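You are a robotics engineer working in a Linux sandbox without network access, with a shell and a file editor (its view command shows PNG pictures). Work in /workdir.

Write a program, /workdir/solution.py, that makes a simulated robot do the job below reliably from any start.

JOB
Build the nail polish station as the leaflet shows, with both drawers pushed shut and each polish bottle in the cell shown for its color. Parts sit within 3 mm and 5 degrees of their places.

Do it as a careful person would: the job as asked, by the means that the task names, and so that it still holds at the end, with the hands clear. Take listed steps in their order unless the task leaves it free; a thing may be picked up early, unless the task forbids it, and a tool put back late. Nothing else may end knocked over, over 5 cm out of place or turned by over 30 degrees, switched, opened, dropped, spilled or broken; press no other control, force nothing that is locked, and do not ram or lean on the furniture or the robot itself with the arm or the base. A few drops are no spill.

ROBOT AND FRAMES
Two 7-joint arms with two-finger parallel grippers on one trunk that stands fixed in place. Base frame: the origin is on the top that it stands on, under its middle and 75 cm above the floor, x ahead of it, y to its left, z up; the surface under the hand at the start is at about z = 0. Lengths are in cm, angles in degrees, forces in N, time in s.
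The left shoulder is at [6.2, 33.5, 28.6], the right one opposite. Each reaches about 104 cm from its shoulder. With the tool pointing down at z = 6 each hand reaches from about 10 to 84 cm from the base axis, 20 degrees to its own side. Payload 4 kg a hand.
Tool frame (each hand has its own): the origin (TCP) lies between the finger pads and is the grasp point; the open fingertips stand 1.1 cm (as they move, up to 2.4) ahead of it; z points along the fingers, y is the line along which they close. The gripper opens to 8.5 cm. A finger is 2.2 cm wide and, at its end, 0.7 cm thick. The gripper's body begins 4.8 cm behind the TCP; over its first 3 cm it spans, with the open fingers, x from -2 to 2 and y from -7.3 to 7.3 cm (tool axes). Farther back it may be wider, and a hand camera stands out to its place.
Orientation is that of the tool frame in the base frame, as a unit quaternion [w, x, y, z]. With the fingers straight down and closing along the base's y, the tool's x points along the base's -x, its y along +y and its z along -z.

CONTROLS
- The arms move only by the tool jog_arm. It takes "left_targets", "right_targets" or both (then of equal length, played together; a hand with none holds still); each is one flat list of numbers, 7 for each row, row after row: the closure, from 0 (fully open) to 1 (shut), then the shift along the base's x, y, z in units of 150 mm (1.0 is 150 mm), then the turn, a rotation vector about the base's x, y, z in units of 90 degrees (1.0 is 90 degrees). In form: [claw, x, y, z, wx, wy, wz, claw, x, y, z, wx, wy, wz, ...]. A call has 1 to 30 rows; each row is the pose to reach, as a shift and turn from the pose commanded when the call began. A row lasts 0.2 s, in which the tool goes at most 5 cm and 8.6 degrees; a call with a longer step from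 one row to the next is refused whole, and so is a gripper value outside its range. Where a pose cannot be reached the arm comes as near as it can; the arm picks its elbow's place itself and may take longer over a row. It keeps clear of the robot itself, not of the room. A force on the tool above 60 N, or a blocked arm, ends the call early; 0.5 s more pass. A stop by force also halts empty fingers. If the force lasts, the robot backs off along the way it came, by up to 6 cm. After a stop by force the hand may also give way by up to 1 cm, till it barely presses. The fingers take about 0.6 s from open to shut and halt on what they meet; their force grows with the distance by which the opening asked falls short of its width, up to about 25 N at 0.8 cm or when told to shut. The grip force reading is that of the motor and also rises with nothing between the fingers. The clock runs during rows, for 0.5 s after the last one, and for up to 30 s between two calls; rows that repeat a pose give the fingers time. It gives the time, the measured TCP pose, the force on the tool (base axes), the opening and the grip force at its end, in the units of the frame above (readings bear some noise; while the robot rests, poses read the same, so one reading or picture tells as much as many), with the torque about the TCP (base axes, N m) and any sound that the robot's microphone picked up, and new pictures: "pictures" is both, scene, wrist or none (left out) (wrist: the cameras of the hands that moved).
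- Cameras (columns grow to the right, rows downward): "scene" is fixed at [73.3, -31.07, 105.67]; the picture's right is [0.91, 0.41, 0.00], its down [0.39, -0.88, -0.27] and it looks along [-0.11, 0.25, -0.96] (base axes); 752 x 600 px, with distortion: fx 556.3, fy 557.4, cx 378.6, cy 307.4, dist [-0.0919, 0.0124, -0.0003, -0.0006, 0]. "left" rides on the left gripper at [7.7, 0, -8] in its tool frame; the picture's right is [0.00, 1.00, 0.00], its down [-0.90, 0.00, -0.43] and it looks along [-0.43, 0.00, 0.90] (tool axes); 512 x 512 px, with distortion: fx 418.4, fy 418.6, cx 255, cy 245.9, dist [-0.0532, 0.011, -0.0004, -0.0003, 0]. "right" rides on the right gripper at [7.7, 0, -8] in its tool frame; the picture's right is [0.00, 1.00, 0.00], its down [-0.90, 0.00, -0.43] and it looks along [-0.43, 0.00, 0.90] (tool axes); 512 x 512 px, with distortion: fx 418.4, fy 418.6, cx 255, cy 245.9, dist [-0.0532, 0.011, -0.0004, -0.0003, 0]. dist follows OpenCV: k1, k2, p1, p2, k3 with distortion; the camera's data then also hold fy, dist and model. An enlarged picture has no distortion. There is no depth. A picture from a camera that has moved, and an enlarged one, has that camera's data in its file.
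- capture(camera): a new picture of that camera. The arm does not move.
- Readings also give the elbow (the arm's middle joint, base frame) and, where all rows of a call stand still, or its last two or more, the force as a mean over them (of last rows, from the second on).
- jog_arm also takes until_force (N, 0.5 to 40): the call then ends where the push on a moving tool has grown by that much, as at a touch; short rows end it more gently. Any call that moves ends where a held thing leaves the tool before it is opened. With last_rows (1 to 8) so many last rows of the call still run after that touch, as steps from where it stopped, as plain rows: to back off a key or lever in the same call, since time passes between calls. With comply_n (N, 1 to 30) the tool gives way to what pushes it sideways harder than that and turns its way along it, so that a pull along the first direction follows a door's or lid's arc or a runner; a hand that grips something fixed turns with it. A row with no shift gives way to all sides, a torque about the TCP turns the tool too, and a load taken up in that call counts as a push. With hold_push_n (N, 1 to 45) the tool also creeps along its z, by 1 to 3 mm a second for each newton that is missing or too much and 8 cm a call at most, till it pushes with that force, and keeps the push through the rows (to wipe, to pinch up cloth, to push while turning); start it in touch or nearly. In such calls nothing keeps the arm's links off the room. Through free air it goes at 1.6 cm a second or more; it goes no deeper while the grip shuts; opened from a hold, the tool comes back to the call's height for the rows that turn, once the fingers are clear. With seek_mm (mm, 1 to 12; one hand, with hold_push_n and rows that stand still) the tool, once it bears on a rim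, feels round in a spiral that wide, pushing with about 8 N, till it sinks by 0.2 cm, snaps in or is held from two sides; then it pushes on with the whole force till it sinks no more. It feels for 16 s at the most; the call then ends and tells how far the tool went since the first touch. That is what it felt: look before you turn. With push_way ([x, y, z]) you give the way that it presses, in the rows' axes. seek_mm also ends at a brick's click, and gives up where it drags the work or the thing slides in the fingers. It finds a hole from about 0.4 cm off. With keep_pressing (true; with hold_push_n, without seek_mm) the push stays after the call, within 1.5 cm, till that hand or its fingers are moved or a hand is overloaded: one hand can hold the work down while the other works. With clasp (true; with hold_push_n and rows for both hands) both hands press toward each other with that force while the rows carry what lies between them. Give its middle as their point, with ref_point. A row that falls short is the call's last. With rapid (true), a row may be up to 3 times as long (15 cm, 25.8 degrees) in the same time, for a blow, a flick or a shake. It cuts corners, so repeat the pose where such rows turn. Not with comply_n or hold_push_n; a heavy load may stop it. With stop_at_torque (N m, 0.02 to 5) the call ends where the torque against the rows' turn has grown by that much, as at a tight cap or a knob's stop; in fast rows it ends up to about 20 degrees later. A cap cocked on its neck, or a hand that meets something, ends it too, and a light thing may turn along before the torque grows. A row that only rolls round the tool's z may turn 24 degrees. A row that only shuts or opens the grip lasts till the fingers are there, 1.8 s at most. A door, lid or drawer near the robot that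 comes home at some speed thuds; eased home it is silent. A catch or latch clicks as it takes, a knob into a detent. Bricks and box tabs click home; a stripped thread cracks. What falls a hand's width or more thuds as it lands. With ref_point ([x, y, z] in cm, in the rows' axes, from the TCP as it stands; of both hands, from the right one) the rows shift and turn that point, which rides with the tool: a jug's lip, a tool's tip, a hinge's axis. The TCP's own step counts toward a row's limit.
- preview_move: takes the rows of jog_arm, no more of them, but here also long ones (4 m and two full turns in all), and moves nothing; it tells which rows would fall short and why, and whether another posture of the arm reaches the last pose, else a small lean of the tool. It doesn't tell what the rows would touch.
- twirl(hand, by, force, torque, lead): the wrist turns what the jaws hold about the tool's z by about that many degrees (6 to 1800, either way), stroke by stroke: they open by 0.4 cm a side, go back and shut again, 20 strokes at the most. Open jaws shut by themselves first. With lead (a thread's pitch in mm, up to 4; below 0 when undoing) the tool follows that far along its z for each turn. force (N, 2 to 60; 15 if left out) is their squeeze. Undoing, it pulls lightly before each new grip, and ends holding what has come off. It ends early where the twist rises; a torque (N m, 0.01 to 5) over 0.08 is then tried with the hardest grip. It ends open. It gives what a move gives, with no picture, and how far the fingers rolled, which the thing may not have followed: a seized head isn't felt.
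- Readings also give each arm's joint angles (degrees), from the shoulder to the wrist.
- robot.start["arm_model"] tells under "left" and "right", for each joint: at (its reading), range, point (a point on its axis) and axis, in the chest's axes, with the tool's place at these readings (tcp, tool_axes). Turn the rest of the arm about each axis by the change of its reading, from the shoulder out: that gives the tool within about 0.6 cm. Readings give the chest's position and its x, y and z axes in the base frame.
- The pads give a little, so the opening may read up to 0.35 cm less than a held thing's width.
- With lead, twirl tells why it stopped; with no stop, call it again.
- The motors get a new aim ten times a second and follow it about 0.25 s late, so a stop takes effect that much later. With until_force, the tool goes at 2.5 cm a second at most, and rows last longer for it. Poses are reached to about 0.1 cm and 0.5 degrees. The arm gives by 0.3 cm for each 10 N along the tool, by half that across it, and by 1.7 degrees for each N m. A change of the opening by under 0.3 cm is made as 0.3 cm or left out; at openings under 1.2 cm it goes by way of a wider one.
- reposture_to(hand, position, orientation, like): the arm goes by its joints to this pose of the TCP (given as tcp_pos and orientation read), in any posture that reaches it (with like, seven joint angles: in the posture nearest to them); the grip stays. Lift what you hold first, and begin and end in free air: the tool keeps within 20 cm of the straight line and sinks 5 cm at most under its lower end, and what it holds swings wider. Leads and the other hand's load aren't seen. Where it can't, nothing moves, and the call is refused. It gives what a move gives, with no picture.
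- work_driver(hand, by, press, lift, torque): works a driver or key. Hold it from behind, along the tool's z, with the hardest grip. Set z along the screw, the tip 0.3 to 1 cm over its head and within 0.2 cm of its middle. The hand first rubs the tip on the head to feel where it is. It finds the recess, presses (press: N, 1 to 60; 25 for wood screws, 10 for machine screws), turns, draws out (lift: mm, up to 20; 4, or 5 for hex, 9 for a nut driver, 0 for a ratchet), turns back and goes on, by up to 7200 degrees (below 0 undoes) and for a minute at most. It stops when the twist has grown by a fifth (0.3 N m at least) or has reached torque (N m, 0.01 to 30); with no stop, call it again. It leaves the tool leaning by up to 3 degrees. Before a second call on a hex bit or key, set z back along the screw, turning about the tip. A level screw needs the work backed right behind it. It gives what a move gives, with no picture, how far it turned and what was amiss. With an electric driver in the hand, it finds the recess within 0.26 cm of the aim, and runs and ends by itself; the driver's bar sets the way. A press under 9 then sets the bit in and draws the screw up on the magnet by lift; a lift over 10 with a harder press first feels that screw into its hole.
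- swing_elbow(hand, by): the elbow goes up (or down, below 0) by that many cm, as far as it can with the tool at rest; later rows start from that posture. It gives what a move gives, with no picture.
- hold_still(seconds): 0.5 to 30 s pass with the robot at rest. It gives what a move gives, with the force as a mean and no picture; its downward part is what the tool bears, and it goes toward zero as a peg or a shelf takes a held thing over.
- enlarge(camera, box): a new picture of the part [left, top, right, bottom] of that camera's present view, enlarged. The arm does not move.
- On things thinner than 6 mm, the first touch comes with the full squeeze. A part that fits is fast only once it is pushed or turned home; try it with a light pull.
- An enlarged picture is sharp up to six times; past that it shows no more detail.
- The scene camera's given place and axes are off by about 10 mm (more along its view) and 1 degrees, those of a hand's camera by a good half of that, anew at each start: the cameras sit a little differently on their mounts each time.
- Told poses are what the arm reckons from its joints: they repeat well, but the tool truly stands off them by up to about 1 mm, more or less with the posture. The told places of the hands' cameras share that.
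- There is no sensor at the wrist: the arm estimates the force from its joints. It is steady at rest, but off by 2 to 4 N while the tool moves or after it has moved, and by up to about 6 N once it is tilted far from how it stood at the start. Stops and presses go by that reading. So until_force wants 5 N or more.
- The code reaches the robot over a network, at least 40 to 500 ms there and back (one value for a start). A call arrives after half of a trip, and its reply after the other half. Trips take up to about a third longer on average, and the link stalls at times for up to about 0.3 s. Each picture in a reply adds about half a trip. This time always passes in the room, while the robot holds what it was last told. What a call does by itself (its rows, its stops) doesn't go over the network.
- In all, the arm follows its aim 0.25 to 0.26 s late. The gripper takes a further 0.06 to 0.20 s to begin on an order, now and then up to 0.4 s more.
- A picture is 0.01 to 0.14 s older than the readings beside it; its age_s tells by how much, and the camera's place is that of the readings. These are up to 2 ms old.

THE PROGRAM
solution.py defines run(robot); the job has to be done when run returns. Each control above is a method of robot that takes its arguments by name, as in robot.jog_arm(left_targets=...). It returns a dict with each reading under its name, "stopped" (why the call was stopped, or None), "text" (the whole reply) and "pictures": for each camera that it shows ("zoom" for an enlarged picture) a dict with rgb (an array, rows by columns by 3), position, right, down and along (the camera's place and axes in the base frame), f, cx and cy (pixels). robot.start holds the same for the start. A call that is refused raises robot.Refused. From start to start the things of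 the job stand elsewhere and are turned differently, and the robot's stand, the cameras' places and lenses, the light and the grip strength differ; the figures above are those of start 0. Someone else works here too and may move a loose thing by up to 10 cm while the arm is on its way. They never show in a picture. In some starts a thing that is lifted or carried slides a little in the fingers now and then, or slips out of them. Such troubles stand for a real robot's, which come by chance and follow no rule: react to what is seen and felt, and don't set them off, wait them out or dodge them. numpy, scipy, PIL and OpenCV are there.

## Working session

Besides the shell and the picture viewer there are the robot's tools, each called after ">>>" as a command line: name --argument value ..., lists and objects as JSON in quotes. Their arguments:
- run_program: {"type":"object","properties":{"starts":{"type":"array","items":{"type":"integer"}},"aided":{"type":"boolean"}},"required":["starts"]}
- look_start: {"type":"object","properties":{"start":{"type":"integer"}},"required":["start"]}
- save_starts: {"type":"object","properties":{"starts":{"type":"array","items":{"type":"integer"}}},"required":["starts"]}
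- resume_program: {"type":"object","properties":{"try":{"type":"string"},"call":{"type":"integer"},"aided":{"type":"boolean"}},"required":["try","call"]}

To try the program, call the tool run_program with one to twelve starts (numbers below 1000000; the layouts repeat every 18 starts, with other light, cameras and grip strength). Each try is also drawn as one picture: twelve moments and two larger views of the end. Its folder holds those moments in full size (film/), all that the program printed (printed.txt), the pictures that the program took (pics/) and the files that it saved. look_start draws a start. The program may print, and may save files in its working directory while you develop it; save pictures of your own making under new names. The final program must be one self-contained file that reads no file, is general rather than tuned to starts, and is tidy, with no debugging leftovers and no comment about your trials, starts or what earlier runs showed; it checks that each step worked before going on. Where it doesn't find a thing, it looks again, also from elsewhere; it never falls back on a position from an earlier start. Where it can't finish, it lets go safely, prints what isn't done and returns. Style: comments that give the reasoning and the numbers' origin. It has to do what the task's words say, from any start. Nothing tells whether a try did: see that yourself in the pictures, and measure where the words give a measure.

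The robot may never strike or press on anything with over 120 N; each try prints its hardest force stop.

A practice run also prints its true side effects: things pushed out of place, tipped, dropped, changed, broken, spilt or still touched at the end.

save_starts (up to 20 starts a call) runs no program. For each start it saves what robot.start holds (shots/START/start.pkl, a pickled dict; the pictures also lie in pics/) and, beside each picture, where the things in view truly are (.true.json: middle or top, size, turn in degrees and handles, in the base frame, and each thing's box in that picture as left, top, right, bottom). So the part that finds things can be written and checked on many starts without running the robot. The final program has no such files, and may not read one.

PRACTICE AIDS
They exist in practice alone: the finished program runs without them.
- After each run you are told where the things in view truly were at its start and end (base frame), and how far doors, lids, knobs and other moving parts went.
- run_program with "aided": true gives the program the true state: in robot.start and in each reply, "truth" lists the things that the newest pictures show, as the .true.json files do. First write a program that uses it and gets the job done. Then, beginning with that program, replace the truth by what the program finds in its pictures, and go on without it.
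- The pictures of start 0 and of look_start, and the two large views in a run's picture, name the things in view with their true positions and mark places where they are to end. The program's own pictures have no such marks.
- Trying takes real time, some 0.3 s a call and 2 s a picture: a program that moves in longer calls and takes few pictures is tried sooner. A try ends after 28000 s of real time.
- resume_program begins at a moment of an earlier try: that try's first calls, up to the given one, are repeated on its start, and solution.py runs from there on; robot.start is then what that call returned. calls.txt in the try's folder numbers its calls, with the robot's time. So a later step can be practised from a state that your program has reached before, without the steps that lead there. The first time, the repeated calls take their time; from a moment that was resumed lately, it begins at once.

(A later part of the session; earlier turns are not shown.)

```bash
cd /workdir && cat src/h_survey.py
```

```text
# --------------------------------------------------------------------------
# What is where on the table.
# --------------------------------------------------------------------------

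FLAT = (1, 1, 0.1, 0.3, 0.3, 3)     # spreads of a pose that is roughly known and lies flat
LOOSE = (1, 1, 0.6, 4, 4, 4)        # of one that may also lean on the edge of the mat
FALLEN = (0.3, 0.3, 0.3, 0.7, 0.7, 0.7)     # of a loose plate, whose lean a single view can't tell
STANDING, LYING = (0.5, 0.5, 0.1, 1, 1, 0.1), (0.15, 0.5, 0.5, 10, 2, 0.1)      # of a bottle


class Surveyor(Looker):
    """Finds the things, and finds them again when they have moved."""

    surveyed = False

    def survey(self):
        """Find everything, and how each camera really sits."""
        self.things = list(self.trunk)
        for hand in self.hands:     # nothing on the table is known yet: go over all of it
            hand.line(raised(hand.tool, max(40 - hand.tool[2, 3], 0)))
        self.clear_view()
        view = self.picture()
        self.scene_cast = view.cast = colour_cast(view)
        self.find_leaflet(view)
        self.base = self.add('base', BASE)
        self.locate(self.base)
        for hand in self.hands:
            self.calibrate(hand)
            self.park(hand)

        # The base, now well known, places the scene camera; rack and mat give its tilt and scale.
        view = self.picture()
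        self.find_rack(view)
        seen = Thing('base', BASE, self.base.pose)
        search([view], seen, moves(x=(4, 0.25), y=(4, 0.25), rz=(3, 1.5)), 0.25)
        correction = self.base.pose @ inverse(seen.pose)
        self.scene_mount.pose = inverse(view.told) @ correction @ view.pose
        views = [view] + [self.close_up(None, thing.corners) for thing in (self.base, self.rack)]
        for each in views:
            each.mount = self.scene_mount
        for thing in (self.rack, self.mat, self.leaflet):
            thing.believe(correction @ thing.pose, (2, 2, 0.05, 0.1, 0.1, 3))
        fit([(each, thing) for each in views for thing in (self.base, self.rack, self.mat)],
            [self.scene_mount, self.rack, self.mat], self.things, (1, 0.6, 0.4, 0.25, 0.15, 0.1))
        self.fit_leaflet(view)
        self.find_basket(view)
        self.tray = self.add('tray', TRAY)
        self.drawers = [self.add('drawer', DRAWER) for _ in range(2)]
        self.bottles = {colour: self.add(f'{colour} bottle', BOTTLE) for colour in COLOURS}
        for thing in self.loose():
            self.find_in(view, None, thing) or self.locate(thing)
        self.surveyed = True

    def add(self, name, shape, pose=NOWHERE):
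        self.things.append(Thing(name, shape, pose))
        return self.things[-1]

    def loose(self):
        return [thing for thing in self.standing() if thing.shape in (TRAY, DRAWER, BOTTLE) and not thing.holder]

    def floor_at(self, x, y):
        """The height of what a thing at that place stands on."""
        heights = [thing.shape.size[2] for thing in self.things if thing.shape in (RACK, MAT, BASE)
                   and box_distance((x, y, 0.5), thing.pose, thing.shape.boxes) < 0]
        return max(heights, default=0.0)

    def lies_open(self, thing):
        """Whether a thing is a plate that has fallen over, and not so that its foot is caught in a slot of the rack."""
        x, y, _ = min(thing.corners, key=lambda corner: corner[2])
        return thing.shape in PLATES and lean_of(thing.pose) > (70 if self.floor_at(x, y) == RACK.size[2] else 30)

    def clear_view(self):
        for hand in self.hands:
            self.park(hand)

    def calibrate(self, hand):
        """Find how the camera sits on its mount, from its own fingers and from the base seen from four sides."""
        hand.set_gap(FULL_GAP)
        for _ in range(3):
            centre, views = apply(self.base.pose, (0, 0, BASE_TOP)), []
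            heading = np.degrees(np.arctan2(*(centre - hand.chain.shoulder)[1::-1]))
            # From one elevation alone, a twist of the camera would look like a turn of the base.
            for side, elevation in ((50, 45), (130, 90), (230, 90), (310, 45)):
                poses = (camera_on(centre, heading + side + aside, elevation + steeper, 30)
                         for steeper in (0, 15) for aside in (0, 25, -25))
                if self.go_and_see(hand, poses):
                    views.append(hand.picture())
            if self.fit_mount(hand, views):
                hand.cast = np.median([colour_cast(view) for view in views], axis=0)
                return
            self.locate(self.base)
        raise Trouble(f'the {hand.name} camera gets no clear view of the base')

    def fit_mount(self, hand, views):
        """Fit the base in each view alone, then find the one mount and base that explain them all."""
        base, start, shown = self.base, levelled(self.base.pose, 0), {}
        for view in views:
            view.mount = hand.mount
            seen = Thing('base', BASE, start, (2, 2, 2, 2, 2, 3))
            search([view], seen, moves(x=(4.5, 0.3), y=(4.5, 0.3), z=(2, 0.5), rz=(4, 2)), 0.4)
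            fit([(view, seen)], [seen], reaches=(0.4, 0.4, 0.25, 0.15, 0.08))
            TRACE('seen', seen, [], support(view, seen)[0])  # DEV
            if support(view, seen)[0] > 0.75:
                shown[view] = view.project(seen.corners)
        if len(shown) < 3:
            return False

        def misses(change):
            base.pose, hand.mount.pose = start @ from_vector(change[:6]), from_vector(change[6:])
            pixels = [view.project(base.corners) - corners for view, corners in shown.items()]
            return np.r_[np.ravel(pixels) / 3, change / np.r_[FLAT, hand.mount.spread]]

        misses(least_squares(misses, np.zeros(12)).x)
        base.believe(levelled(base.pose, 0), FLAT)
        # The base alone leaves the fingers up to 4 mm off, enough to strain a part in its slot.
        pairs, offsets = [], []
        for view in shown:
            pads = Thing('pads', OPEN_PADS, view.told @ inverse(CAMERA))
            seen = Thing('pads', OPEN_PADS, pads.pose)
            search([view], seen, moves(x=(0.6, 0.06), y=(0.6, 0.06), z=(0.6, 0.1)), 0.06)
            pairs += [(view, base), (view, pads)]
            offsets.append((inverse(seen.pose) @ pads.pose)[:3, 3])
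        hand.mount.pose = inverse(CAMERA) @ shift(*np.median(offsets, axis=0)) @ CAMERA @ hand.mount.pose
        fit(pairs, [base, hand.mount], reaches=(0.4, 0.3, 0.25, 0.15, 0.08, 0.06))
        TRACE('calibrate', base, views, to_vector(hand.mount.pose), to_vector(base.pose), [support(*pair)[0] for pair in pairs])  # DEV
        return np.mean([support(view, thing, within=0.2)[0] for view, thing in pairs]) > 0.8

    def find_leaflet(self, view):
        """Of the outlines that would suit the leaflet, its own is the one around all the print."""
        grey = view.smooth.mean(axis=2)
        ground = cv2.morphologyEx(grey, cv2.MORPH_CLOSE, np.ones((7, 7)))
        ink = np.float32((grey < 0.85 * ground) & (ground > np.percentile(grey, 70)))
        poses, printed = sweep(view, LEAFLET, range(1, 26, 4), 1.0, count=40), []
        for pose in poses:
            outline = cv2.convexHull(view.project(apply(pose, LEAFLET.points)).astype(np.int32))
            printed.append(np.sum(ink * cv2.fillConvexPoly(np.zeros_like(ink), outline, 1)))
        self.leaflet = self.add('leaflet', LEAFLET, poses[np.argmax(np.array(printed) > 0.85 * max(printed))])
        self.fit_leaflet(view)

    def fit_leaflet(self, view):
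        self.leaflet.believe(levelled(self.leaflet.pose, 0), (2, 2, 0.2, 2, 0.3, 3))
        fit([(view, self.leaflet)], [self.leaflet], reaches=(1.5, 1, 0.6, 0.4))

    def find_rack(self, view):
        """Rack and mat are dark slabs of about one size. The rack is the one with the flat parts."""
        self.rack = self.add('rack', RACK)
        self.plates = [self.add(name, shape) for name, shape, _ in RACKED]
        for plate, (_, _, seat) in zip(self.plates, RACKED):
            plate.sit_in(self.rack, seat)
        slabs, tried = sweep(view, MAT, [0.8], 0.7, 0.2, count=4), []
        for pose in slabs:
            self.rack.believe(levelled(pose, 0), FLAT)
            search([view], self.rack, moves(x=(1.5, 0.25), y=(2, 0.25), rz=(3, 1)), 0.25, self.things)
            fit([(view, self.rack)], [self.rack], self.things)
            tried.append((support(view, self.rack, self.things)[0], self.rack.pose))
        share, self.rack.pose = max(tried, key=lambda entry: entry[0])
        TRACE('rack', self.rack, [view], [entry[0] for entry in tried])  # DEV
        mats = [pose for pose in slabs if apart(pose, self.rack.pose)[0] > 20]
        if share < 0.55 or not mats:
            raise Trouble('the rack with the flat parts and the mat are not to be seen')
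        self.mat = self.add('mat', MAT, levelled(mats[0], 0))
        fit([(view, self.mat)], [self.mat], reaches=(1, 0.6, 0.4))

    def find_basket(self, view):
        """The basket is white like much else, but the towel in it is the one large orange patch."""
        _, _, sizes, centres = cv2.connectedComponentsWithStats(np.uint8(coloured(view, 'orange')))
        if len(sizes) > 1 and sizes[1:, cv2.CC_STAT_AREA].max() > 1200:     # about 40 square cm
            x, y, _ = view.on_plane(centres[1 + sizes[1:, cv2.CC_STAT_AREA].argmax()], 5.0)
            self.add('basket', BASKET, shift(x, y) @ turn('z', yaw_of(self.rack.pose)))

    def locate(self, thing):
        """Find a thing wherever it is: by the scene camera, else by the hands' from all over the table."""
        if thing.holder:
            return self.locate(thing.holder)
        self.clear_view()
        if not thing.lost:
            if thing.shape in (BASE, RACK, TRAY, DRAWER) and self.settle(
                    [self.close_up(None, box_about(thing.middle, thing.radius + 2))], thing, 1.5):
                return
            thing.lose()
        if self.find_in(self.picture(), None, thing):
            return
        spots = [np.array((x, y, 0.0)) for x in (25, 50, 75) for y in (-45, -15, 15, 45)]
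        for spot in sorted(spots, key=lambda spot: np.linalg.norm(spot - thing.last[:3, 3])):
            hand = self.hands[int(spot[1] < 0)]
            if self.go_and_see(hand, self.viewpoints(hand, spot[None], (60, 80), (45,))):
                if self.find_in(self.picture(hand), hand, thing):
                    return
            self.park(hand)
        raise Trouble(f'the {thing.name} is nowhere to be seen')

    def find_in(self, view, hand, thing):
        """Look for the thing all over a view that the camera still has. Returns whether it is there."""
        if thing.shape is BOTTLE:
            found = self.find_bottle(view, thing) and self.find_bottle(self.close_up(hand, box_about(thing.middle, 6)), thing)
        elif thing.shape in PLATES:
            found = any(self.find_plate(spot, thing) for spot in self.strange_spots(view, hand, thing))
        else:
            found = self.find_upright(view, hand, thing)
        if not found:
            thing.pose = NOWHERE
        return found

    def find_upright(self, view, hand, thing):
        # Once the tray is on the base, it is the tray that shows from above.
        roof = next((rider for rider in thing.riders if rider.shape is TRAY), thing)
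        lift = roof.seat[2, 3] if roof.holder else 0.0 if thing.shape in (BASE, RACK) else 0.5
        top = roof.shape.size[2]
        for pose in sweep(view, roof.shape, [top], 0.3, lift):
            roof.pose = pose
            # One like it, or anything else that is known to be there, rules the place out.
            if all(box_distance(apply(pose, (0, 0, top / 2)), other.pose, other.shape.boxes) > 0
                   and apart(pose, other.pose)[0] > 5 for other in self.standing(thing)
                   if other.shape not in (MAT, RACK, BOTTLE, *PLATES) and not other.holder):
                close = self.close_up(hand, box_about(thing.middle, thing.radius))
                if self.settle([close], thing, 1.0):
                    if thing.shape is DRAWER:   # its rim is the same both ways round; its knob tells the front
                        thing.pose = max(thing.pose, thing.pose @ turn('z', 180), key=functools.partial(brass, close))
                    return True
        return False

    def strange_spots(self, view, hand, plate):
        """Where a view shows something that may be the lost plate, the nearest to its last place first."""
        per_cm = view.focal[0] / view.pose[2, 3]
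        patches = cv2.blur(np.maximum(strange(view, self.standing(plate)), 0), (int(3 * per_cm),) * 2)
        # On edge it hardly shows from above. But it stays on edge only if it fell no way at all.
        last = np.r_[plate.last[:2, 3], 2.0]
        spots = [] if hand else [(10.0, last)]
        for _ in range(3):
            _, peak, _, pixel = cv2.minMaxLoc(patches)
            cv2.circle(patches, pixel, int(plate.radius * per_cm), 0, -1)
            spot = view.on_plane(np.array(pixel), 2.0)
            if peak > 0.3 and self.within_table(spot) > -15:
                spots.append((np.linalg.norm(spot - last), spot))
        return [spot for _, spot in sorted(spots, key=lambda entry: entry[0])]

    def find_plate(self, spot, plate):
        """Look at a spot from three sides for a plate that lies, leans or stands there."""
        plate.pose, views, room = NOWHERE, [], box_about(spot + UP, plate.radius)
        hand = self.hands[int(spot[1] < 0)]
        self.clear_view()
        scene = self.close_up(None, box_about(spot, plate.radius + 3))
        for _ in range(2):
            def merit(eye):
                return min(np.linalg.norm(unit(eye - spot) - unit(view.pose[:3, 3] - spot)) for view in [scene] + views)
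            if self.go_and_see(hand, self.viewpoints(hand, room * (1, 1, 0) + 2 * UP, (55, 70), (22 + plate.radius,),
                                                     [self.body(self.other(hand))], merit)):
                views.append(self.picture(hand))
        return self.fit_plate(views + [scene], spot, plate)

    def fit_plate(self, views, spot, plate):
        others, mounts = self.standing(plate), [view.mount.pose for view in views]
        plate.pose = levelled(plate.last, self.floor_at(*plate.last[:2, 3]))
        search(views, plate, moves(x=(2, 0.25), y=(2, 0.125), z=(0.8, 0.8), rz=(20, 2)), 0.2, others)
        fallen = match_patches(views, [strange(view, others) for view in views], plate.shape, spot)
        best = (0.0, NOWHERE)
        for guess in (plate.pose, fallen, fallen @ upturned(plate.shape)):
            for view, mount in zip(views, mounts):
                view.mount.pose = mount
            plate.believe(guess, (1, 1, 1, 8, 5, 5))
            track(views, plate, [(moves(x=(0.6, 0.15), y=(0.6, 0.15), z=(0.6, 0.15), rx=(8, 4)), 0.15)], others)
            shares = [share for share, count in (support(view, plate, others, 0.08) for view in views) if count > 30]
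            TRACE('plate', plate, views, to_vector(plate.pose), shares)  # DEV
            # It mustn't be one of its kind that is known already.
            if len(shares) > 1 and min(shares) > 0.55 and all(
                    box_distance(plate.middle, other.pose, other.shape.boxes) > 0.1 for other in others
                    if other.shape in PLATES):
                # Only the notches tell top from bottom. Without any, the upper edge is the top.
                best = max(best, (np.mean(shares) + 0.02 * plate.pose[2, 2], plate.pose), key=lambda entry: entry[0])
        plate.pose = best[1]
        if self.lies_open(plate):       # from so far off, it may seem to lie up to 4 mm inside the ground
            plate.pose = raised(plate.pose, np.clip(max(self.floor_at(x, y) - z for x, y, z in plate.corners), 0, 0.4))
        return best[0] > 0.7

    def find_bottle(self, view, bottle, within=None):
        """Find a bottle by its colour, if asked only near where it was. Returns whether it is there."""
        allowed = ~cover(view, [thing for thing in self.things if thing.shape in (LEAFLET, BASKET)])
        if within:
            allowed &= cover(view, [Thing('', Shape([[around(0, 2 * within)] * 3]), shift(*bottle.middle))])
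        # Seen from aside, a standing bottle covers much the same patch as a lying one: the edges decide.
        best, others = (0.0, bottle.pose), self.standing(bottle)
        for overlap, pose in spot_bottle(view, bottle.name.split()[0], self.floor_at, allowed):
            if overlap > 0.35 and np.linalg.norm(pose[:2, 3] - (40, 0)) < 75:
                bottle.believe(pose, STANDING if lean_of(pose) < 45 else LYING)
                fit([(view, bottle)], [bottle], others, (0.5, 0.3, 0.2, 0.12, 0.08))
                score = overlap + support(view, bottle, others)[0]
                TRACE('bottle', bottle, [], lean_of(pose), overlap, score - overlap)  # DEV
                best = max(best, (score, bottle.pose), key=lambda entry: entry[0])
        bottle.pose = best[1]
        return best[0] > 0

    def settle(self, views, thing, within):
        """Fit a thing that rests within some cm of where it is thought. Returns whether it does."""
        others, before = self.standing(), thing.pose
        level = inverse(thing.pose) @ levelled(thing.pose, thing.pose[2, 3])
        search(views, thing, level @ moves(x=(within, 0.15), y=(within, 0.15), rz=(4, 2)) @ inverse(level), 0.2, others)
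        if thing.shape in (BASE, RACK):     # their free height takes up the error in the camera's own
            thing.believe(levelled(thing.pose, 0), (1, 1, 3, 0.3, 0.3, 3))
        else:
            thing.believe(thing.pose, FALLEN if thing.shape in PLATES else LOOSE)
        fit([(view, thing) for view in views], [thing], others, (0.4, 0.4, 0.25, 0.15, 0.08, 0.06))
        share, count = support(views[-1], thing, others, 0.1)
        TRACE('settle', thing, views, share, count)  # DEV
        if thing.shape in (BASE, RACK):
            thing.pose = levelled(thing.pose, 0)
        if share > 0.6 and count > 30:
            return True
        thing.pose = before
        return False
```

```bash
cd /workdir && cat src/i_plan.py
```

```text
# --------------------------------------------------------------------------
# Choosing a hand and a grip that work both where a thing is and where it has to go.
# --------------------------------------------------------------------------

class Grip:
    """A way to hold a thing, given by the pose of the shut fingertips in the thing's frame."""

    def __init__(self, tips, width, cost):
        self.tool = backed(tips, fingertip(width))
        self.width, self.cost = width, cost
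        self.opening = min(width + 1.6, FULL_GAP)       # 8 mm a side: several times the cameras' error


def wall_grips(spots, width, tilts):
    """Grips from above on a wall along the x of each (pose, cost) spot, with the camera to either side.

    Flat pads leave one freedom, the tilt along the wall. It lends reach and gets around tall things.
    """
    return [Grip(pose @ turn('y', tilt) @ turn('z', flip) @ DOWN, width, cost + abs(tilt) / 30)
            for pose, cost in spots for tilt in tilts for flip in (0, 180)]


def plate_grips(shape, places, bite):
    _, thickness, height = shape.size
    return wall_grips([(shift(x, 0, height - bite), abs(x) / 5) for x in places], thickness, range(-36, 37, 12))


GRIPS = {
    SHORT_PANEL: plate_grips(SHORT_PANEL, (0, -2, 2), 2.4),
    LONG_PANEL: plate_grips(LONG_PANEL, (0, -2.6, 2.6, -5, 5), 2.4),
    # The dividers are held between their crossings, where the fingers have a cell to go into.
    # In the rack the long one stands so near the mirror that only its ends can be got at.
    LONG_DIVIDER: plate_grips(LONG_DIVIDER, (-2.1, 2.1, -5.6, 5.6, -6.3, 6.3, -7.0, 7.0, -7.7, 7.7), 1.1),
    SHORT_DIVIDER: plate_grips(SHORT_DIVIDER, (-2.1, 2.1), 1.7),
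    MIRROR: plate_grips(MIRROR, (0, -2.5, 2.5), 2.6),
    TRAY: (wall_grips([(shift(0, 4.425, 1.7), 0)], 2.85, range(-24, 25, 12))
           + wall_grips([(shift(0, -5.425, 1.7), 1.5)], 0.85, range(-24, 25, 12))),
    # Near its front, a drawer can be slid in half way before the hand comes up against the tray.
    DRAWER: (wall_grips([(shift(x, -2.9, 1.5) @ turn('z', 90), 0) for x in (-3.8, 3.8)], 0.4, range(-24, 25, 12))
             + wall_grips([(shift(x, -4.8, 1.5), 1.0) for x in (-2.2, 2.2)], 0.4, range(-24, 25, 12))),
    # A bottle is held by its cap. The steep tilts take a lying one so that it can be stood up.
    BOTTLE: ([Grip(shift(0, 0, 4.9) @ turn('y', tilt) @ DOWN, 1.45, abs(tilt) / 30) for tilt in (0, -15, 15)]
             + [Grip(shift(0, 0, 5.7) @ turn('y', tilt) @ DOWN @ shift(0, 0, 0.75), 1.45, abs(tilt) / 30)
                for tilt in (-30, 30, -40, 40, -50, 50, -60, 60)]
             + [Grip(shift(0, 0, 5.7) @ turn('y', tilt) @ DOWN @ shift(0, 0, 0.5), 1.45, 3.5) for tilt in (-75, 75, -90, 90)]
             + [Grip(shift(0, 0, 2.0) @ turn('y', tilt) @ DOWN @ shift(0, 0, 0.7), 3.4, 3.0)
                for tilt in (-90, 90, -110, 110, -130, 130)]
             # End to end, for one that lies along something tall.
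             + [Grip(shift(0, 0, 3.6) @ turn('y', 90) @ turn('z', flip) @ DOWN @ shift(0, 0, 0.7), 7.2, 4.0)
                for flip in (-90, 90)]),
}


def pinches(plate):
    """Grips from above on the two long edges of a plate that has fallen over: square to its face, or upright."""
    length, up, grips = plate.shape.size[0], plate.pose[2, :3], []
    upright = np.degrees(np.arctan2(-up[1], up[2]))
    square = 90 * np.sign(upright)
    for roll in np.linspace(square, upright, int(abs(upright - square) / 12) + 1):
        frame = shift(*plate.shape.middle) @ turn('x', roll)
        corners = apply(inverse(plate.pose @ frame), plate.corners)
        width, depth = np.ptp(corners[:, 1]), corners[:, 2].min()
        # A corner of the fingertips goes down to its lowest edge, or 2 mm less if something is in the way there.
        for tilt, less in itertools.product((0, -20, 20), (0, 0.2)) if width < FULL_GAP - 1 else ():
            grips += wall_grips([(frame @ shift(x, 0, depth + less + 1.1 * np.sin(np.radians(abs(tilt)))), abs(x) / 5 + 3 * less + abs(tilt) / 20)
                                 for x in np.linspace(0.8 - length / 2, length / 2 - 0.8, 7)], width, (tilt,))
    return grips


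HOVER = 9.0     # how far back along its fingers the hand stops to look, and how high it lifts
RETREAT = 7.0   # how far it draws back after letting go
STAND_OFF = 14.0    # how far back a hand is clear of the other one at a handover
LANES = Shape([[(-10, 10), (-19.5, -6), (1.5, 10)]]).boxes      # in front of the base: the way in for the drawers
STATION = Shape([[around(0, 20), around(0, 13.7), (0, 10)], [around(0, 14.5), (-3.5, 2.5), (0, 14)]])    # with its bottles


def twins(shape, pose):
    """The poses that look just like the one given."""
    step = 15 if shape is BOTTLE else 360 if shape in (TRAY, DRAWER) else 180
    return np.array([pose @ turn('z', spin) for spin in range(0, 360, step)])


class Plan:
    """hand takes the thing, which lies at start, with grip; pick and place are the arm doing the two ends.

    way is the index of the way along which the thing goes, or for a handover the Meeting.
    """

    def __init__(self, hand, grip, start, way, pick, place, cost):
        self.hand, self.grip, self.start, self.way = hand, grip, start, way
        self.pick, self.place, self.cost = pick, place, cost


# Where the giving hand holds a thing out, and the grip that the other hand takes on that twin of it.
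Meeting = collections.namedtuple('Meeting', 'tool twin grip')


def room_between(giver, taker, relative):
    """The least room between two hands with these grips, while one comes in and the other one leaves."""
    points = apply(relative, hand_points(round(taker.opening, 1), 1.0)[0])
    points = np.concatenate([points, points - 4 * relative[:3, 2], points - 8 * relative[:3, 2], points + 4 * UP])
    return box_distance(points, np.eye(4), np.r_[finger_boxes(round(giver.opening, 1)), HAND_BOXES]).min()


class Planner(Surveyor):
    """Weighs the ways to move a thing by reach, by the tool's lean and by the room they leave."""

    @staticmethod
    def postures(hand, tools):
        """Joint angles and costs for an array of short runs of tool poses; inf where out of reach."""
        runs = tools.reshape(-1, *tools.shape[-3:])
        joints, costs = np.zeros(runs.shape[:2] + (7,)), np.full(len(runs), np.inf)
        lean = np.degrees(np.arccos(np.clip(-runs[:, 0, 2, 2], -1, 1)))
        wrists = runs[:, 0, :3, 3] - hand.chain.wrist_back * runs[:, 0, :3, 2]
        worth = (lean < 63) & (np.linalg.norm(wrists - hand.chain.shoulder, axis=1) < 80)
        if worth.any():
            solved, spare = hand.chain.solve(runs[worth])
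            joints[worth] = solved.reshape(-1, runs.shape[1], 7)
            spare = spare.reshape(-1, runs.shape[1]).min(axis=1)
            smooth = np.ptp(joints[worth], axis=1).max(axis=1) < 60     # no joint wraps round on the way
            costs[worth] = np.where(smooth & (spare > SPARE), np.maximum(22 - spare, 0) / 12 + lean[worth] / 60, np.inf)
        return joints.reshape(*tools.shape[:-2], 7), costs.reshape(tools.shape[:-3])

    @staticmethod
    def roomiest(hand, tools, joints, costs, gap, things, limit):
        """Of the runs, the (cost, index, body) that is cheapest once lack of room is added to its cost."""
        best = (limit, None, None)
        for i in np.argsort(costs)[:40]:
            if costs[i] >= best[0]:
                break
            body = Body(hand, joints[i], tools[i], gap)
            room = body.from_things(things)
            cost = costs[i] + 5 * max(0.7 - room, 0)
            if room > 0.15 and cost < best[0]:
                best = (cost, i, body)
        return best

    def best_run(self, tools, gap, things, extra=0.0):
        """The hand that does one of the runs of tool poses best, that run's index, and the arm on it; or None."""
        best, limit = None, np.inf
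        for hand in self.hands:
            joints, costs = self.postures(hand, tools)
            costs += extra + np.abs(joints[:, 0] - hand.joints).max(axis=1) / 200
            limit, index, body = self.roomiest(hand, tools, joints, costs, gap, things, limit)
            best = (hand, index, body) if body else best
        return best

    def picks(self, thing):
        """For each hand and grip: the least that the pick can cost, and its runs for the thing's twins."""
        options, grips = [], GRIPS[thing.shape] + (pinches(thing) if self.lies_open(thing) else [])
        for hand in self.hands:
            grasps = twins(thing.shape, thing.pose) @ np.array([grip.tool for grip in grips])[:, None]
            # A pinch goes right down to the table, so the check ends 3 mm short.
            tools = np.stack([raised(grasps, HOVER), raised(grasps, HOVER / 3), backed(grasps, HOVER),
                              backed(grasps, HOVER / 3), backed(grasps, 0.3)], axis=2)
            joints, costs = self.postures(hand, tools)
            costs += np.abs(joints[:, :, -1] - hand.joints).max(axis=2) / 600      # short swings save time
            options += [(grip.cost + runs[2].min(), hand, grip, runs) for grip, *runs in zip(grips, tools, joints, costs)]
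        return sorted(options, key=lambda option: option[0])

    def holds(self, thing, others):
        """Each pick that has room among the others: cost, hand, grip, the twin taken, its pose in the hand, the arm."""
        for _, hand, grip, runs in self.picks(thing):
            cost, start, pick = self.roomiest(hand, *runs, grip.opening, others, np.inf)
            if pick:
                yield grip.cost + cost, hand, grip, twins(thing.shape, thing.pose)[start], inverse(grip.tool), pick

    def placer(self, thing, ways, others):
        """A function that finds the best of the ways for a hand with a grip: its cost, its index, the arm on it."""
        outline = box_points(thing.shape.boxes, 0.8)
        loose = [other for other in others if other.shape not in (RACK, MAT) and not self.in_station(other)]
        blocked = [np.inf if any(box_distance(apply(pose, outline), other.pose, other.shape.boxes).min() < 0.4
                                 for pose in way for other in loose
                                 if np.linalg.norm(other.middle - pose[:3, 3]) < other.radius + 2 * thing.radius)
                   else 0.0 for way in ways]

        def placing(hand, grip, in_hand, posture, limit=np.inf):
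            tools = ways @ inverse(in_hand)
            tools = np.concatenate([backed(tools[:, -1:], RETREAT), backed(tools[:, -1:], RETREAT / 3), tools], axis=1)
            joints, costs = self.postures(hand, tools)
            costs += blocked + np.abs(joints[:, -1] - posture).max(axis=1) / 400
            return self.roomiest(hand, tools, joints, costs, grip.opening, others, limit)
        return placing

    def plan(self, thing, ways, without=()):
        """The best Plan to take the thing along one of the ways (rows of its poses), or None."""
        others = self.standing(thing, *without)
        placing = self.placer(thing, ways, others)
        if hand := self.hand_with(thing):
            cost, way, place = placing(hand, hand.grip, hand.in_hand, hand.joints)
            return place and Plan(hand, hand.grip, thing.pose, way, self.body(hand), place, cost)
        best, limit = None, np.inf
        for least, hand, grip, runs in self.picks(thing):
            if least >= limit:
                break
            first, start, pick = self.roomiest(hand, *runs, grip.opening, others, limit - grip.cost)
            if pick:
                second, way, place = placing(hand, grip, inverse(grip.tool), runs[1][start, -1],
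                                             limit - grip.cost - first)
                if place:
                    limit = grip.cost + first + second
                    best = Plan(hand, grip, twins(thing.shape, thing.pose)[start], way, pick, place, limit)
        return best

    def plan_handover(self, thing, ways, without=()):
        """The best Plan by which one hand takes the thing as it lies, and the other gets a grip for the ways."""
        others = self.standing(thing, *without)
        placing = self.placer(thing, ways, others)
        if hand := self.hand_with(thing):
            holds = [(0.0, hand, hand.grip, thing.pose, hand.in_hand, self.body(hand))]
        else:
            holds = list(self.holds(thing, others))
        pairs = []
        for taker in {self.other(hold[1]) for hold in holds}:
            for grip in GRIPS[thing.shape]:
                cost, _, place = placing(taker, grip, inverse(grip.tool), taker.joints)
                pairs += [(hold[0] + grip.cost + cost, hold, grip, place) for hold in holds if place and hold[1] is not taker]
        spins = twins(thing.shape, np.eye(4))[::3 if thing.shape is BOTTLE else 1]
        for cost, (_, giver, first, start, in_hand, pick), grip, place in sorted(pairs, key=lambda pair: pair[0])[:400]:
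            rooms = [room_between(first, grip, in_hand @ spin @ grip.tool) for spin in spins]
            for i in np.argsort(rooms)[::-1]:
                if rooms[i] > 1.0 and (tool := self.meeting_place(giver, in_hand @ spins[i] @ grip.tool, others)) is not None:
                    return Plan(giver, first, start, Meeting(tool, spins[i], grip), pick, place, cost)
        return None

    def meeting_place(self, giver, relative, others):
        """The giver's best pose for a handover in which the taker's tool is at relative to it, or None."""
        down, across = unit(UP + relative[:3, 2]), unit(UP - relative[:3, 2])
        # The two tools make a V over the middle of the table, each on its own arm's side.
        vee = make_pose(relative[:3, 3] / 2, np.stack([np.cross(across, -down), across, -down], axis=1))
        places = shift(47, 0, 27) @ turn('z', 90 + 90 * giver.side) @ moves(x=(8, 8), rx=(15, 15), ry=(20, 20), rz=(60, 30))
        tools, costs, bodies = places @ inverse(vee), 0.0, []
        for hand, poses in ((giver, tools), (self.other(giver), tools @ relative)):
            runs = np.stack([poses, backed(poses, HOVER), backed(poses, STAND_OFF)], axis=1)
            joints, cost = self.postures(hand, runs)
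            costs = costs + cost
            bodies.append((hand, joints, runs))
        for i in np.argsort(costs)[:5]:
            if np.isfinite(costs[i]) and all(Body(hand, joints[i], runs[i]).from_things(others, 1.5) > 2
                                             for hand, joints, runs in bodies):
                return tools[i]
        return None

    def free_spots(self, thing):
        """Roomy, flat places for the thing, spread over the table."""
        reach = np.linalg.norm(thing.corners[:, :2] - thing.middle[:2], axis=1).max()
        spots = np.array([(x, y, 0.5) for x in range(16, 80, 2) for y in range(-60, 60, 2)])
        rim = box_distance(spots, self.mat.pose, MAT.boxes * (1, 1, 100) - (0, 0, 40))
        spots = spots[[self.within_table(spot) > reach for spot in spots] & (np.abs(rim) > reach + 0.5)] + 2 * UP
        room = np.min([box_distance(spots, other.pose, other.shape.boxes) for other in self.standing(thing, self.mat)], axis=0) - reach
        from_base = box_distance(spots, self.base.pose, BASE.boxes) - reach
        good = (room > 3) & (from_base > 6) & (box_distance(spots, self.base.pose, LANES) > reach + 2)
        chosen = []
        for i in np.argsort(from_base / 15 - np.minimum(room, 9)):
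            if (good[i] or not good.any() and room[i] > 0.5) and all(np.linalg.norm(spots[i] - spot) > 6 for spot in chosen):
                chosen.append(spots[i])
        return [shift(x, y, self.floor_at(x, y)) for x, y, _ in chosen[:8]]

    def within_table(self, point):
        """How far a point is inside the outline of mat, rack and leaflet. All that is table."""
        corners = np.concatenate([thing.corners[:, :2] for thing in (self.mat, self.rack, self.leaflet)])
        return cv2.pointPolygonTest(cv2.convexHull(np.float32(corners)), (float(point[0]), float(point[1])), True)

    def in_station(self, thing):
        return thing is self.base or thing.holder is not None and self.in_station(thing.holder)
```

```bash
cd /workdir && cat src/j_handle.py
```

```text
# --------------------------------------------------------------------------
# Taking a thing, seeing how it sits in the fingers, and putting it down.
# --------------------------------------------------------------------------

TOUCH = 8.0             # N: twice the error of the force reading, and half of what slides a part in the grip
PADS = shift(0, 0, 1.4)     # the middle of the pads' contact, in the tool frame
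SEATED = 0.2            # cm: half of the shallowest seat, the tray's, and over twice the cameras' error
# Near and wide searches, with their spacing: for a thing nudged on the table, and one that slid between the pads.
NUDGES = [(moves(x=(far, far / 7), y=(far, far / 7), rz=(3 * far, 0.9 * far)), far / 6) for far in (0.8, 2.0)]
SLIDES = [(moves(x=(far, far / 10), z=(far, far / 10), ry=(10 * far, 1.2 * far)), far / 8) for far in (0.7, 2.0)]
# If a part doesn't go in where the cameras say, they may be off by this much.
GUESSES = [shift(x, y) for x, y in ((0, 0), (0, 0), (0, 0), (0.1, 0), (-0.1, 0), (0, 0.1), (0, -0.1))]


def placed(anchor, poses):
    """Poses given in an anchor's frame; without an anchor they are in the robot's already."""
    return anchor.pose @ poses if anchor else poses


def off_by(part, goal):
    """How far the farthest corner of the part is from where it belongs: sideways, and up or down."""
    spots = [(0, 0, 0), (0, 0, 4)] if part.shape is BOTTLE else box_points(part.shape.boxes, 100)
    miss = apply(part.pose, spots) - apply(goal, spots)
    return np.linalg.norm(miss[:, :2], axis=1).max(), max(miss[:, 2], key=abs)


def set_down_ways(poses):
    return np.array([[raised(pose, 5), raised(pose, 1.5), pose] for pose in poses]).reshape(-1, 3, 4, 4)


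class Handler(Planner):
    """Moves things with one hand while the other one's camera watches."""

    def grasp(self, thing, anchor, ways, planner):
        """Take hold of the thing as the planner says, so that it can go one of the ways (in the anchor's frame)."""
        for _ in range(6):
            plan = planner(thing, placed(anchor, ways))
            if plan is None:
                raise NoGrip(thing, placed(anchor, ways))
            hand, grip = plan.hand, plan.grip
            if hand.held is thing:
                return plan
            TRACE('plan', thing, [], hand.name, to_vector(grip.tool), plan.cost)  # DEV
            # An elbow may stray from its planned place, hence twice the usual room.
            if self.body(self.other(hand)).from_body(plan.pick) < 2 * ARMS_APART:
                self.park(self.other(hand))
            hand.set_gap(grip.opening)
            self.travel(hand, backed(plan.start @ grip.tool, HOVER))
            if self.approach(plan, thing):
                break
        else:
            raise Trouble(f'the {thing.name} is never where it was last seen')
        if not self.close_on(hand, thing, grip):
            thing.lose()
            raise Trouble(f'the fingers missed the {thing.name}')
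        return plan

    def close_on(self, hand, thing, grip):
        """Shut the fingers. If they don't halt at the thing's width, open them again and draw back."""
        hand.set_gap(0)
        TRACE('grip', thing, [], hand.gap, grip.width)  # DEV
        if abs(hand.gap - grip.width) > min(0.4, grip.width / 2):
            self.let_go(hand, grip.opening)
            return False
        thing.sit_in(None)
        hand.held, hand.grip, hand.slip, hand.in_hand = thing, grip, np.eye(4), inverse(grip.tool)
        return True

    def lift(self, thing, anchor, ways, planner):
        """Pick the thing up, unless a hand has it already. Returns the plan."""
        held = self.hand_with(thing)
        plan = self.grasp(thing, anchor, ways, planner)
        if not held:
            self.move(plan.hand, raised(plan.hand.tool, HOVER), 1.5)
            FUMBLE(self, plan.hand)  # DEV
        return plan

    def hand_over(self, thing, ways):
        """Take a thing as it lies, and pass it to the other hand in a grip that suits one of the ways."""
        plan = self.lift(thing, None, ways, self.plan_handover)
        giver, taker, (place, twin, grip) = plan.hand, self.other(plan.hand), plan.way
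        TRACE('meeting', thing, [], to_vector(place), to_vector(grip.tool))  # DEV
        self.travel(giver, place)
        taker.set_gap(grip.opening)
        self.travel(taker, backed(place @ giver.in_hand @ twin @ grip.tool, STAND_OFF))
        for back in (HOVER, HOVER / 3):
            self.measure(giver, None)
            # The arms disagree by up to 3 mm, so the taker goes by its own camera.
            thing.believe(thing.pose, (0.3, 0.3, 0.3, 0.7, 0.7, 0.7))
            track([self.picture(taker)], thing, [], self.things)
            target = thing.pose @ twin @ grip.tool
            if room_between(giver.grip, grip, inverse(giver.tool) @ target) < 0.4:
                self.move(taker, backed(taker.tool, STAND_OFF - back))
                raise Trouble(f'the {thing.name} has turned in the fingers')
            self.move(taker, backed(target, back), 1.5)
        taker.line(target, 0.5, until_force=TOUCH)
        TRACE('meet', thing, [self.picture(taker)], step_between(taker.tool, target), taker.reading('wrist_force'))  # DEV
        taken = self.close_on(taker, thing, grip)
        if taken:
            giver.held = None
            giver.set_gap(giver.grip.opening)
        free = giver if taken else taker
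        free.line(backed(place if taken else target, STAND_OFF), 1.5)
        self.park(free)
        if not taken:
            raise Trouble(f'the {taker.name} hand missed the {thing.name}')

    def approach(self, plan, thing):
        """Bring the open fingers round the thing, looking on the way. False if the plan no longer holds."""
        hand, grip = plan.hand, plan.grip
        if not self.table_unchanged():
            return False
        for back in (0,) if thing.holder else (HOVER / 3, 0):
            if not self.refit(hand, thing):
                self.move(hand, backed(plan.start @ grip.tool, HOVER))
                self.locate(thing)
                return False
            thing.seat = thing.seat @ min(twins(thing.shape, np.eye(4)),
                                          key=lambda spin: apart(thing.pose @ spin, plan.start)[1])
            distance, angle = apart(thing.pose, plan.start)
            TRACE('approach', thing, [], distance, angle)  # DEV
            if distance > 0.8 or angle > 6:
                self.move(hand, backed(plan.start @ grip.tool, HOVER))
                return False
            target = thing.pose @ grip.tool
            if back or thing.holder:
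                self.move(hand, backed(target, HOVER / 3), 1.5)
        if stopped := hand.line(target, 0.5, until_force=TOUCH):
            TRACE('bump', thing, [], stopped)  # DEV
            if apart(hand.tool, target)[0] > 0.5:
                self.move(hand, backed(hand.tool, HOVER))
                raise Trouble(f'the fingers met something on the way to the {thing.name}')
        return True

    def colour_share(self, view, bottle):
        """How much of what should show of a bottle has its colour; nan if too little should show to tell."""
        axis = apply(bottle.pose, [(0, 0, z) for z in np.arange(1, 6.6, 0.25)])
        pixels = view.project(axis)
        screens = [(other.pose, other.shape.boxes) for other in self.standing(bottle)] + view.blockers
        seen = view.inside(pixels, 1) & ~np.any([hidden(axis, view.pose[:3, 3], *screen, 0.5) for screen in screens], axis=0)
        column, row = np.round(pixels[seen]).astype(int).T
        return coloured(view, bottle.name.split()[0])[row, column].mean() if seen.mean() > 0.35 else np.nan

    def table_unchanged(self):
        """Someone else may move things. Check the loose ones, and find again those that are gone."""
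        view = self.picture()
        for thing in self.loose() + [self.base]:
            if thing.shape is BOTTLE:
                gone = self.colour_share(view, thing) < 0.3
            else:
                share, count = support(view, thing, self.things, 0.4)
                gone = count > 120 and share < 0.5
            if gone:
                TRACE('gone', thing, [view])  # DEV
                self.locate(thing)
                return False
        return True

    def refit(self, hand, thing):
        """Fit a thing in the hand's picture. Returns whether it is there."""
        view = self.picture(hand)
        if thing.shape is BOTTLE and thing.pose[2, 3] > TRAY_TOP:       # up in the tray, where nothing rolls away
            thing.believe(thing.pose, (0.3, 0.3, 0.3, 3, 3, 0.1))
            return track([view], thing, NUDGES, self.things) > 0.6
        if thing.shape is BOTTLE:
            found = self.find_bottle(view, thing, within=7)
            TRACE('refit', thing, [view], found)  # DEV
            return found
        return self.settle([view], thing.holder or thing, 1.2) and support(view, thing, self.things, 0.15)[0] > 0.4

    def watch(self, plan, thing, way, unlike=None):
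        """Put the other hand's camera where it will see the thing go along the way, if asked unlike a view."""
        outline = thing.shape.points[::12] if len(thing.shape.points) else box_points(thing.shape.boxes, 2)
        points = np.r_[apply(way[-2], outline), apply(raised(way[-2], 3), outline)]

        def merit(eye):
            sight = unit((points.mean(axis=0) - eye)[:2])
            if unlike:
                return -0.8 * abs(sight @ unit(unlike.pose[:2, 2]))
            if thing.shape in (TRAY, DRAWER):       # what these go into shows from the front only
                return 0.6 * sight @ way[-1][:2, 1]
            # The working hand's own camera looks along its pads, so the view across them adds most.
            return (0.8 if thing.shape in PLATES else 0.2) * abs(sight @ plan.place.tools[-1][:2, 1])

        watcher, busy = self.other(plan.hand), [self.body(plan.hand), plan.place]
        if not self.go_and_see(watcher, self.viewpoints(watcher, points, (32, 45, 58), (26, 34), busy, merit, [thing])):
            self.park(watcher)

    def move(self, hand, target, pace=3.0):
        if stopped := hand.line(target, pace):
            raise Trouble(f'the {hand.name} arm was stopped: {stopped}')

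    def carry(self, hand, pose, pace=1.5):
        """Move the held thing straight to a pose."""
        self.move(hand, pose @ inverse(hand.in_hand), pace)

    def side_view(self, hand, things):
        """A close picture of things by the hand: from the other hand, or failing that the scene camera."""
        watcher, points = self.other(hand), np.concatenate([thing.corners for thing in things])
        x, y, depth = apply(inverse(watcher.tool @ CAMERA), points.mean(axis=0))
        return self.close_up(watcher if depth < 45 and max(abs(x), abs(y)) < 0.5 * depth else None, points)

    def both_views(self, hand, things):
        return [self.picture(hand), self.side_view(hand, things)]

    def third_view(self, plan, anchor, way):
        """A picture from yet another side. One camera alone judges distance only to 2 mm or so."""
        part = plan.hand.held
        self.watch(plan, part, anchor.pose @ way, unlike=self.side_view(plan.hand, [part, anchor]))
        view = self.side_view(plan.hand, [part, anchor])
        self.watch(plan, part, anchor.pose @ way)
        return view

    def fit_anchor(self, views, anchor):
        """Fit an anchor that may have been nudged. It also ties the other cameras to the first."""
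        self.base.pose = levelled(self.base.pose, 0)
        anchor.believe(anchor.pose, (0.3, 0.3, 0.15, 0.3, 0.3, 1))
        track(views, anchor, NUDGES, self.things)

    def confirm(self, views, thing, least):
        """Raise Trouble unless that share of the thing's edges is where it should be, and nearly so in each view."""
        shares, counts = np.array([support(view, thing, self.things, 0.08) for view in views]).T
        TRACE('confirm', thing, [], shares, counts)  # DEV
        if (shares - least) @ counts < 0 or np.any(shares[counts >= 30] < least - 0.15):
            raise Trouble(f'the {thing.name} is not where it should show in the pictures')

    def measure(self, hand, anchor, more_views=()):
        """See where the held thing and the anchor truly are."""
        part, anchors = hand.held, [anchor] if anchor else []
        part.pose = hand.tool @ hand.in_hand
        views = [*self.both_views(hand, [part, *anchors]), *more_views]
        if anchor:
            self.fit_anchor(views, anchor)
        # Between flat pads a thing can only slide and swivel; the rest is the cameras' error.
        wobble = 1.5 if part.shape not in PLATES else 0.4 if hand.grip.width < 1 else 5.0
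        pads = Thing('pads', Shape([]), hand.tool @ PADS @ hand.slip, (0.3, 0.06, 0.3, wobble, 3, wobble))
        part.sit_in(pads, inverse(hand.grip.tool @ PADS))
        track(views, pads, SLIDES, self.things, anchors)
        part.sit_in(None)
        slip = to_vector(inverse(hand.tool @ PADS) @ pads.pose)
        TRACE('measure', part, views, slip, to_vector(inverse(views[1].mount.prior) @ views[1].mount.pose), things=[part, *anchors])  # DEV
        self.confirm(views, part, 0.55)
        hand.slip = from_vector(slip * (1, 0, 1, 0, 1, 0))
        hand.in_hand = inverse(hand.tool) @ part.pose
        if anchor:
            self.confirm(views, anchor, 0.55)

    def let_go(self, hand, opening):
        hand.set_gap(opening)
        if hand.held:
            hand.held.pose, hand.held = hand.tool @ hand.in_hand, None
        self.move(hand, backed(hand.tool, RETREAT), 1.0)

    def lower(self, hand, goal, extra=0.25, weave=0.0):
        """Lower the held thing onto the goal till it touches, if asked circling a little to ease a jam."""
        tool = goal @ inverse(hand.in_hand)
        above = max(hand.tool[2, 3] - tool[2, 3] - 0.15, 0)
        heights = np.linspace(above, -extra, 24 if weave else min(int(above / 0.3) + 3, 29))
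        stopped = hand.glide([shift(weave * np.cos(0.8 * k), weave * np.sin(0.8 * k), height) @ tool
                              for k, height in enumerate(heights)] + [raised(tool, -extra)], until_force=TOUCH + 20 * weave)
        TRACE('lower', hand.held, [], weave, hand.tool[2, 3] - tool[2, 3], hand.reading('wrist_force'), stopped and stopped[:60])  # DEV

    def feed(self, hand, mouth, end):
        """Lead a held plate 4 mm into its slot or grooves: the corner at one end first, then the other.

        The fits leave 0.5 mm a side, no more than arm and cameras are off. With the plate aslant, each
        corner has only its sideways place to find, and weaving by 1.5 mm on the way down finds that.
        """
        length, weave = hand.held.shape.size[0], 0.15 * np.sin(np.arange(1, 25) * np.pi / 4)
        corner = shift(end * length / 2)

        def tool(along, aside, height, rise, swing):
            """The leading corner shifted; the other one raised, and swung aside, about it."""
            return (mouth @ shift(end * along, aside, height) @ corner @ turn('z', np.degrees(swing / length))
                    @ turn('y', end * np.degrees(rise / length)) @ inverse(hand.in_hand @ corner))

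        # The first corner comes in short of its end, and is then pushed up to it to make room for the second.
        first = [tool(-0.13, aside, height, 0.8, 0) for aside, height in zip(weave, np.linspace(0.15, -0.4, 24))]
        second = [tool(0.07, 0, -0.4, rise, swing) for swing, rise in zip(weave, np.linspace(0.6, 0, 24))]
        for poses in ([tool(-0.13, 0, 0.25, 0.8, 0)] * 3 + first, [tool(0.07, 0, -0.4, 0.7, 0)] * 3 + second):
            stopped = hand.glide(poses, until_force=1.5 * TOUCH)
            TRACE('feed', hand.held, [], end, to_vector(inverse(mouth) @ hand.tool @ hand.in_hand), hand.reading('wrist_force'), stopped and stopped[:20])  # DEV
            if stopped:
                break

    def bring(self, part, anchor, ways):
        """Fetch a part to the beginning of one of the ways. Returns the plan and that way."""
        plan = self.lift(part, anchor, ways, self.plan)
        hand, way = plan.hand, ways[plan.way]
        self.travel(hand, placed(anchor, way[0]) @ inverse(hand.in_hand))
        self.watch(plan, part, placed(anchor, way))
        self.measure(hand, anchor)
        self.carry(hand, placed(anchor, way[0]))
        checkpoint(self, 'over ' + part.name)  # DEV
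        return plan, way

    def insert(self, part, anchor, seat, depth, clear):
        """Put a part into its seat in the anchor, depth below the rim. It comes in clear cm over the seat."""
        ways = np.array([[raised(twin, clear), raised(twin, depth), twin] for twin in twins(part.shape, seat)])
        plan, way = self.bring(part, anchor, ways)
        hand, seat = plan.hand, way[-1]
        near_end = 1 if hand.grip.tool[0, 3] > 0 else -1
        for attempt, guess in enumerate(GUESSES):
            self.carry(hand, raised(anchor.pose @ seat, depth + 0.8), 0.8)
            # The tray hides the base from the camera of the hand that holds it.
            self.measure(hand, anchor, [self.third_view(plan, anchor, way)] if part.shape is TRAY or attempt > 1 else [])
            goal = anchor.pose @ seat @ guess
            if part.shape in PLATES:
                self.feed(hand, raised(goal, depth), near_end * (-1) ** attempt)
            else:
                self.carry(hand, raised(goal, depth + 0.4))
                self.lower(hand, goal)
            if self.sink(hand, anchor, seat, depth):
                self.let_go(hand, hand.grip.opening)
                return self.verify(hand, part, anchor, seat)
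            self.move(hand, raised(hand.tool, max((anchor.pose @ seat - part.pose)[2, 3] + depth + 0.8, 0.5)), 0.5)
        raise Trouble(f'the {part.name} does not go in')

    def sink(self, hand, anchor, seat, depth):
        """If the held part has got past the rim, lower it the rest of the way. Returns whether it is down."""
        for weave in (0, 0.1, 0.2, None):
            self.measure(hand, anchor)
            aside, high = off_by(hand.held, anchor.pose @ seat)
            TRACE('home', hand.held, [], aside, high, to_vector(inverse(anchor.pose @ seat) @ hand.held.pose))  # DEV
            if weave is None or not SEATED < high < depth - 0.12:
                return abs(high) <= SEATED and aside < 0.5
            self.lower(hand, anchor.pose @ seat, weave=weave)

    def verify(self, hand, part, anchor, seat):
        """See whether the part that was let go sits in its seat, and count it to the anchor if so."""
        part.sit_in(None, anchor.pose @ seat)
        views = self.both_views(hand, [part, anchor])
        self.fit_anchor(views, anchor)
        part.believe(anchor.pose @ seat, (0.2, 0.2, 0.3, 2, 2, 1))
        track(views, part, SLIDES, self.things, [anchor])
        aside, high = off_by(part, anchor.pose @ seat)
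        TRACE('verify', part, views, aside, high, to_vector(inverse(anchor.pose @ seat) @ part.pose), things=[part, anchor])  # DEV
        self.confirm(views, anchor, 0.65)
        self.confirm(views, part, 0.72)
        if aside > 0.45 or abs(high) > 0.27:
            raise Trouble(f'the {part.name} does not sit in its place')
        part.sit_in(anchor, seat)

    def set_down(self, thing, poses):
        """Put a thing on the table or the mat, at one of the poses."""
        plan, (_, above, pose) = self.bring(thing, None, set_down_ways(poses))
        hand = plan.hand
        self.carry(hand, above)
        self.measure(hand, None)
        self.lower(hand, pose, 0.5)
        self.let_go(hand, hand.grip.opening)
        if not self.refit(hand, thing):
            self.locate(thing)

    def lay_down(self, hand):
        """However a thing sits in the fingers: lower it onto a free spot till it touches, and let go."""
        thing, attitude = hand.held, make_pose((0, 0, 0), hand.tool[:3, :3])
        for spot, spin in itertools.product(self.free_spots(thing), (0, 45, -45, 90, -90, 180)):
            above = spot @ shift(0, 0, thing.radius + 8) @ turn('z', spin) @ attitude
            if self.route(hand, above) and hand.chain.solve(spot @ shift(0, 0, 3) @ turn('z', spin) @ attitude)[1] > 0:
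                self.travel(hand, above)
                hand.nudge((0, 0, -thing.radius - 8), 0.8, until_force=TOUCH)
                self.let_go(hand, hand.grip.opening)
                return thing.lose()
        raise Trouble(f'there is no place to lay the {thing.name}')
```

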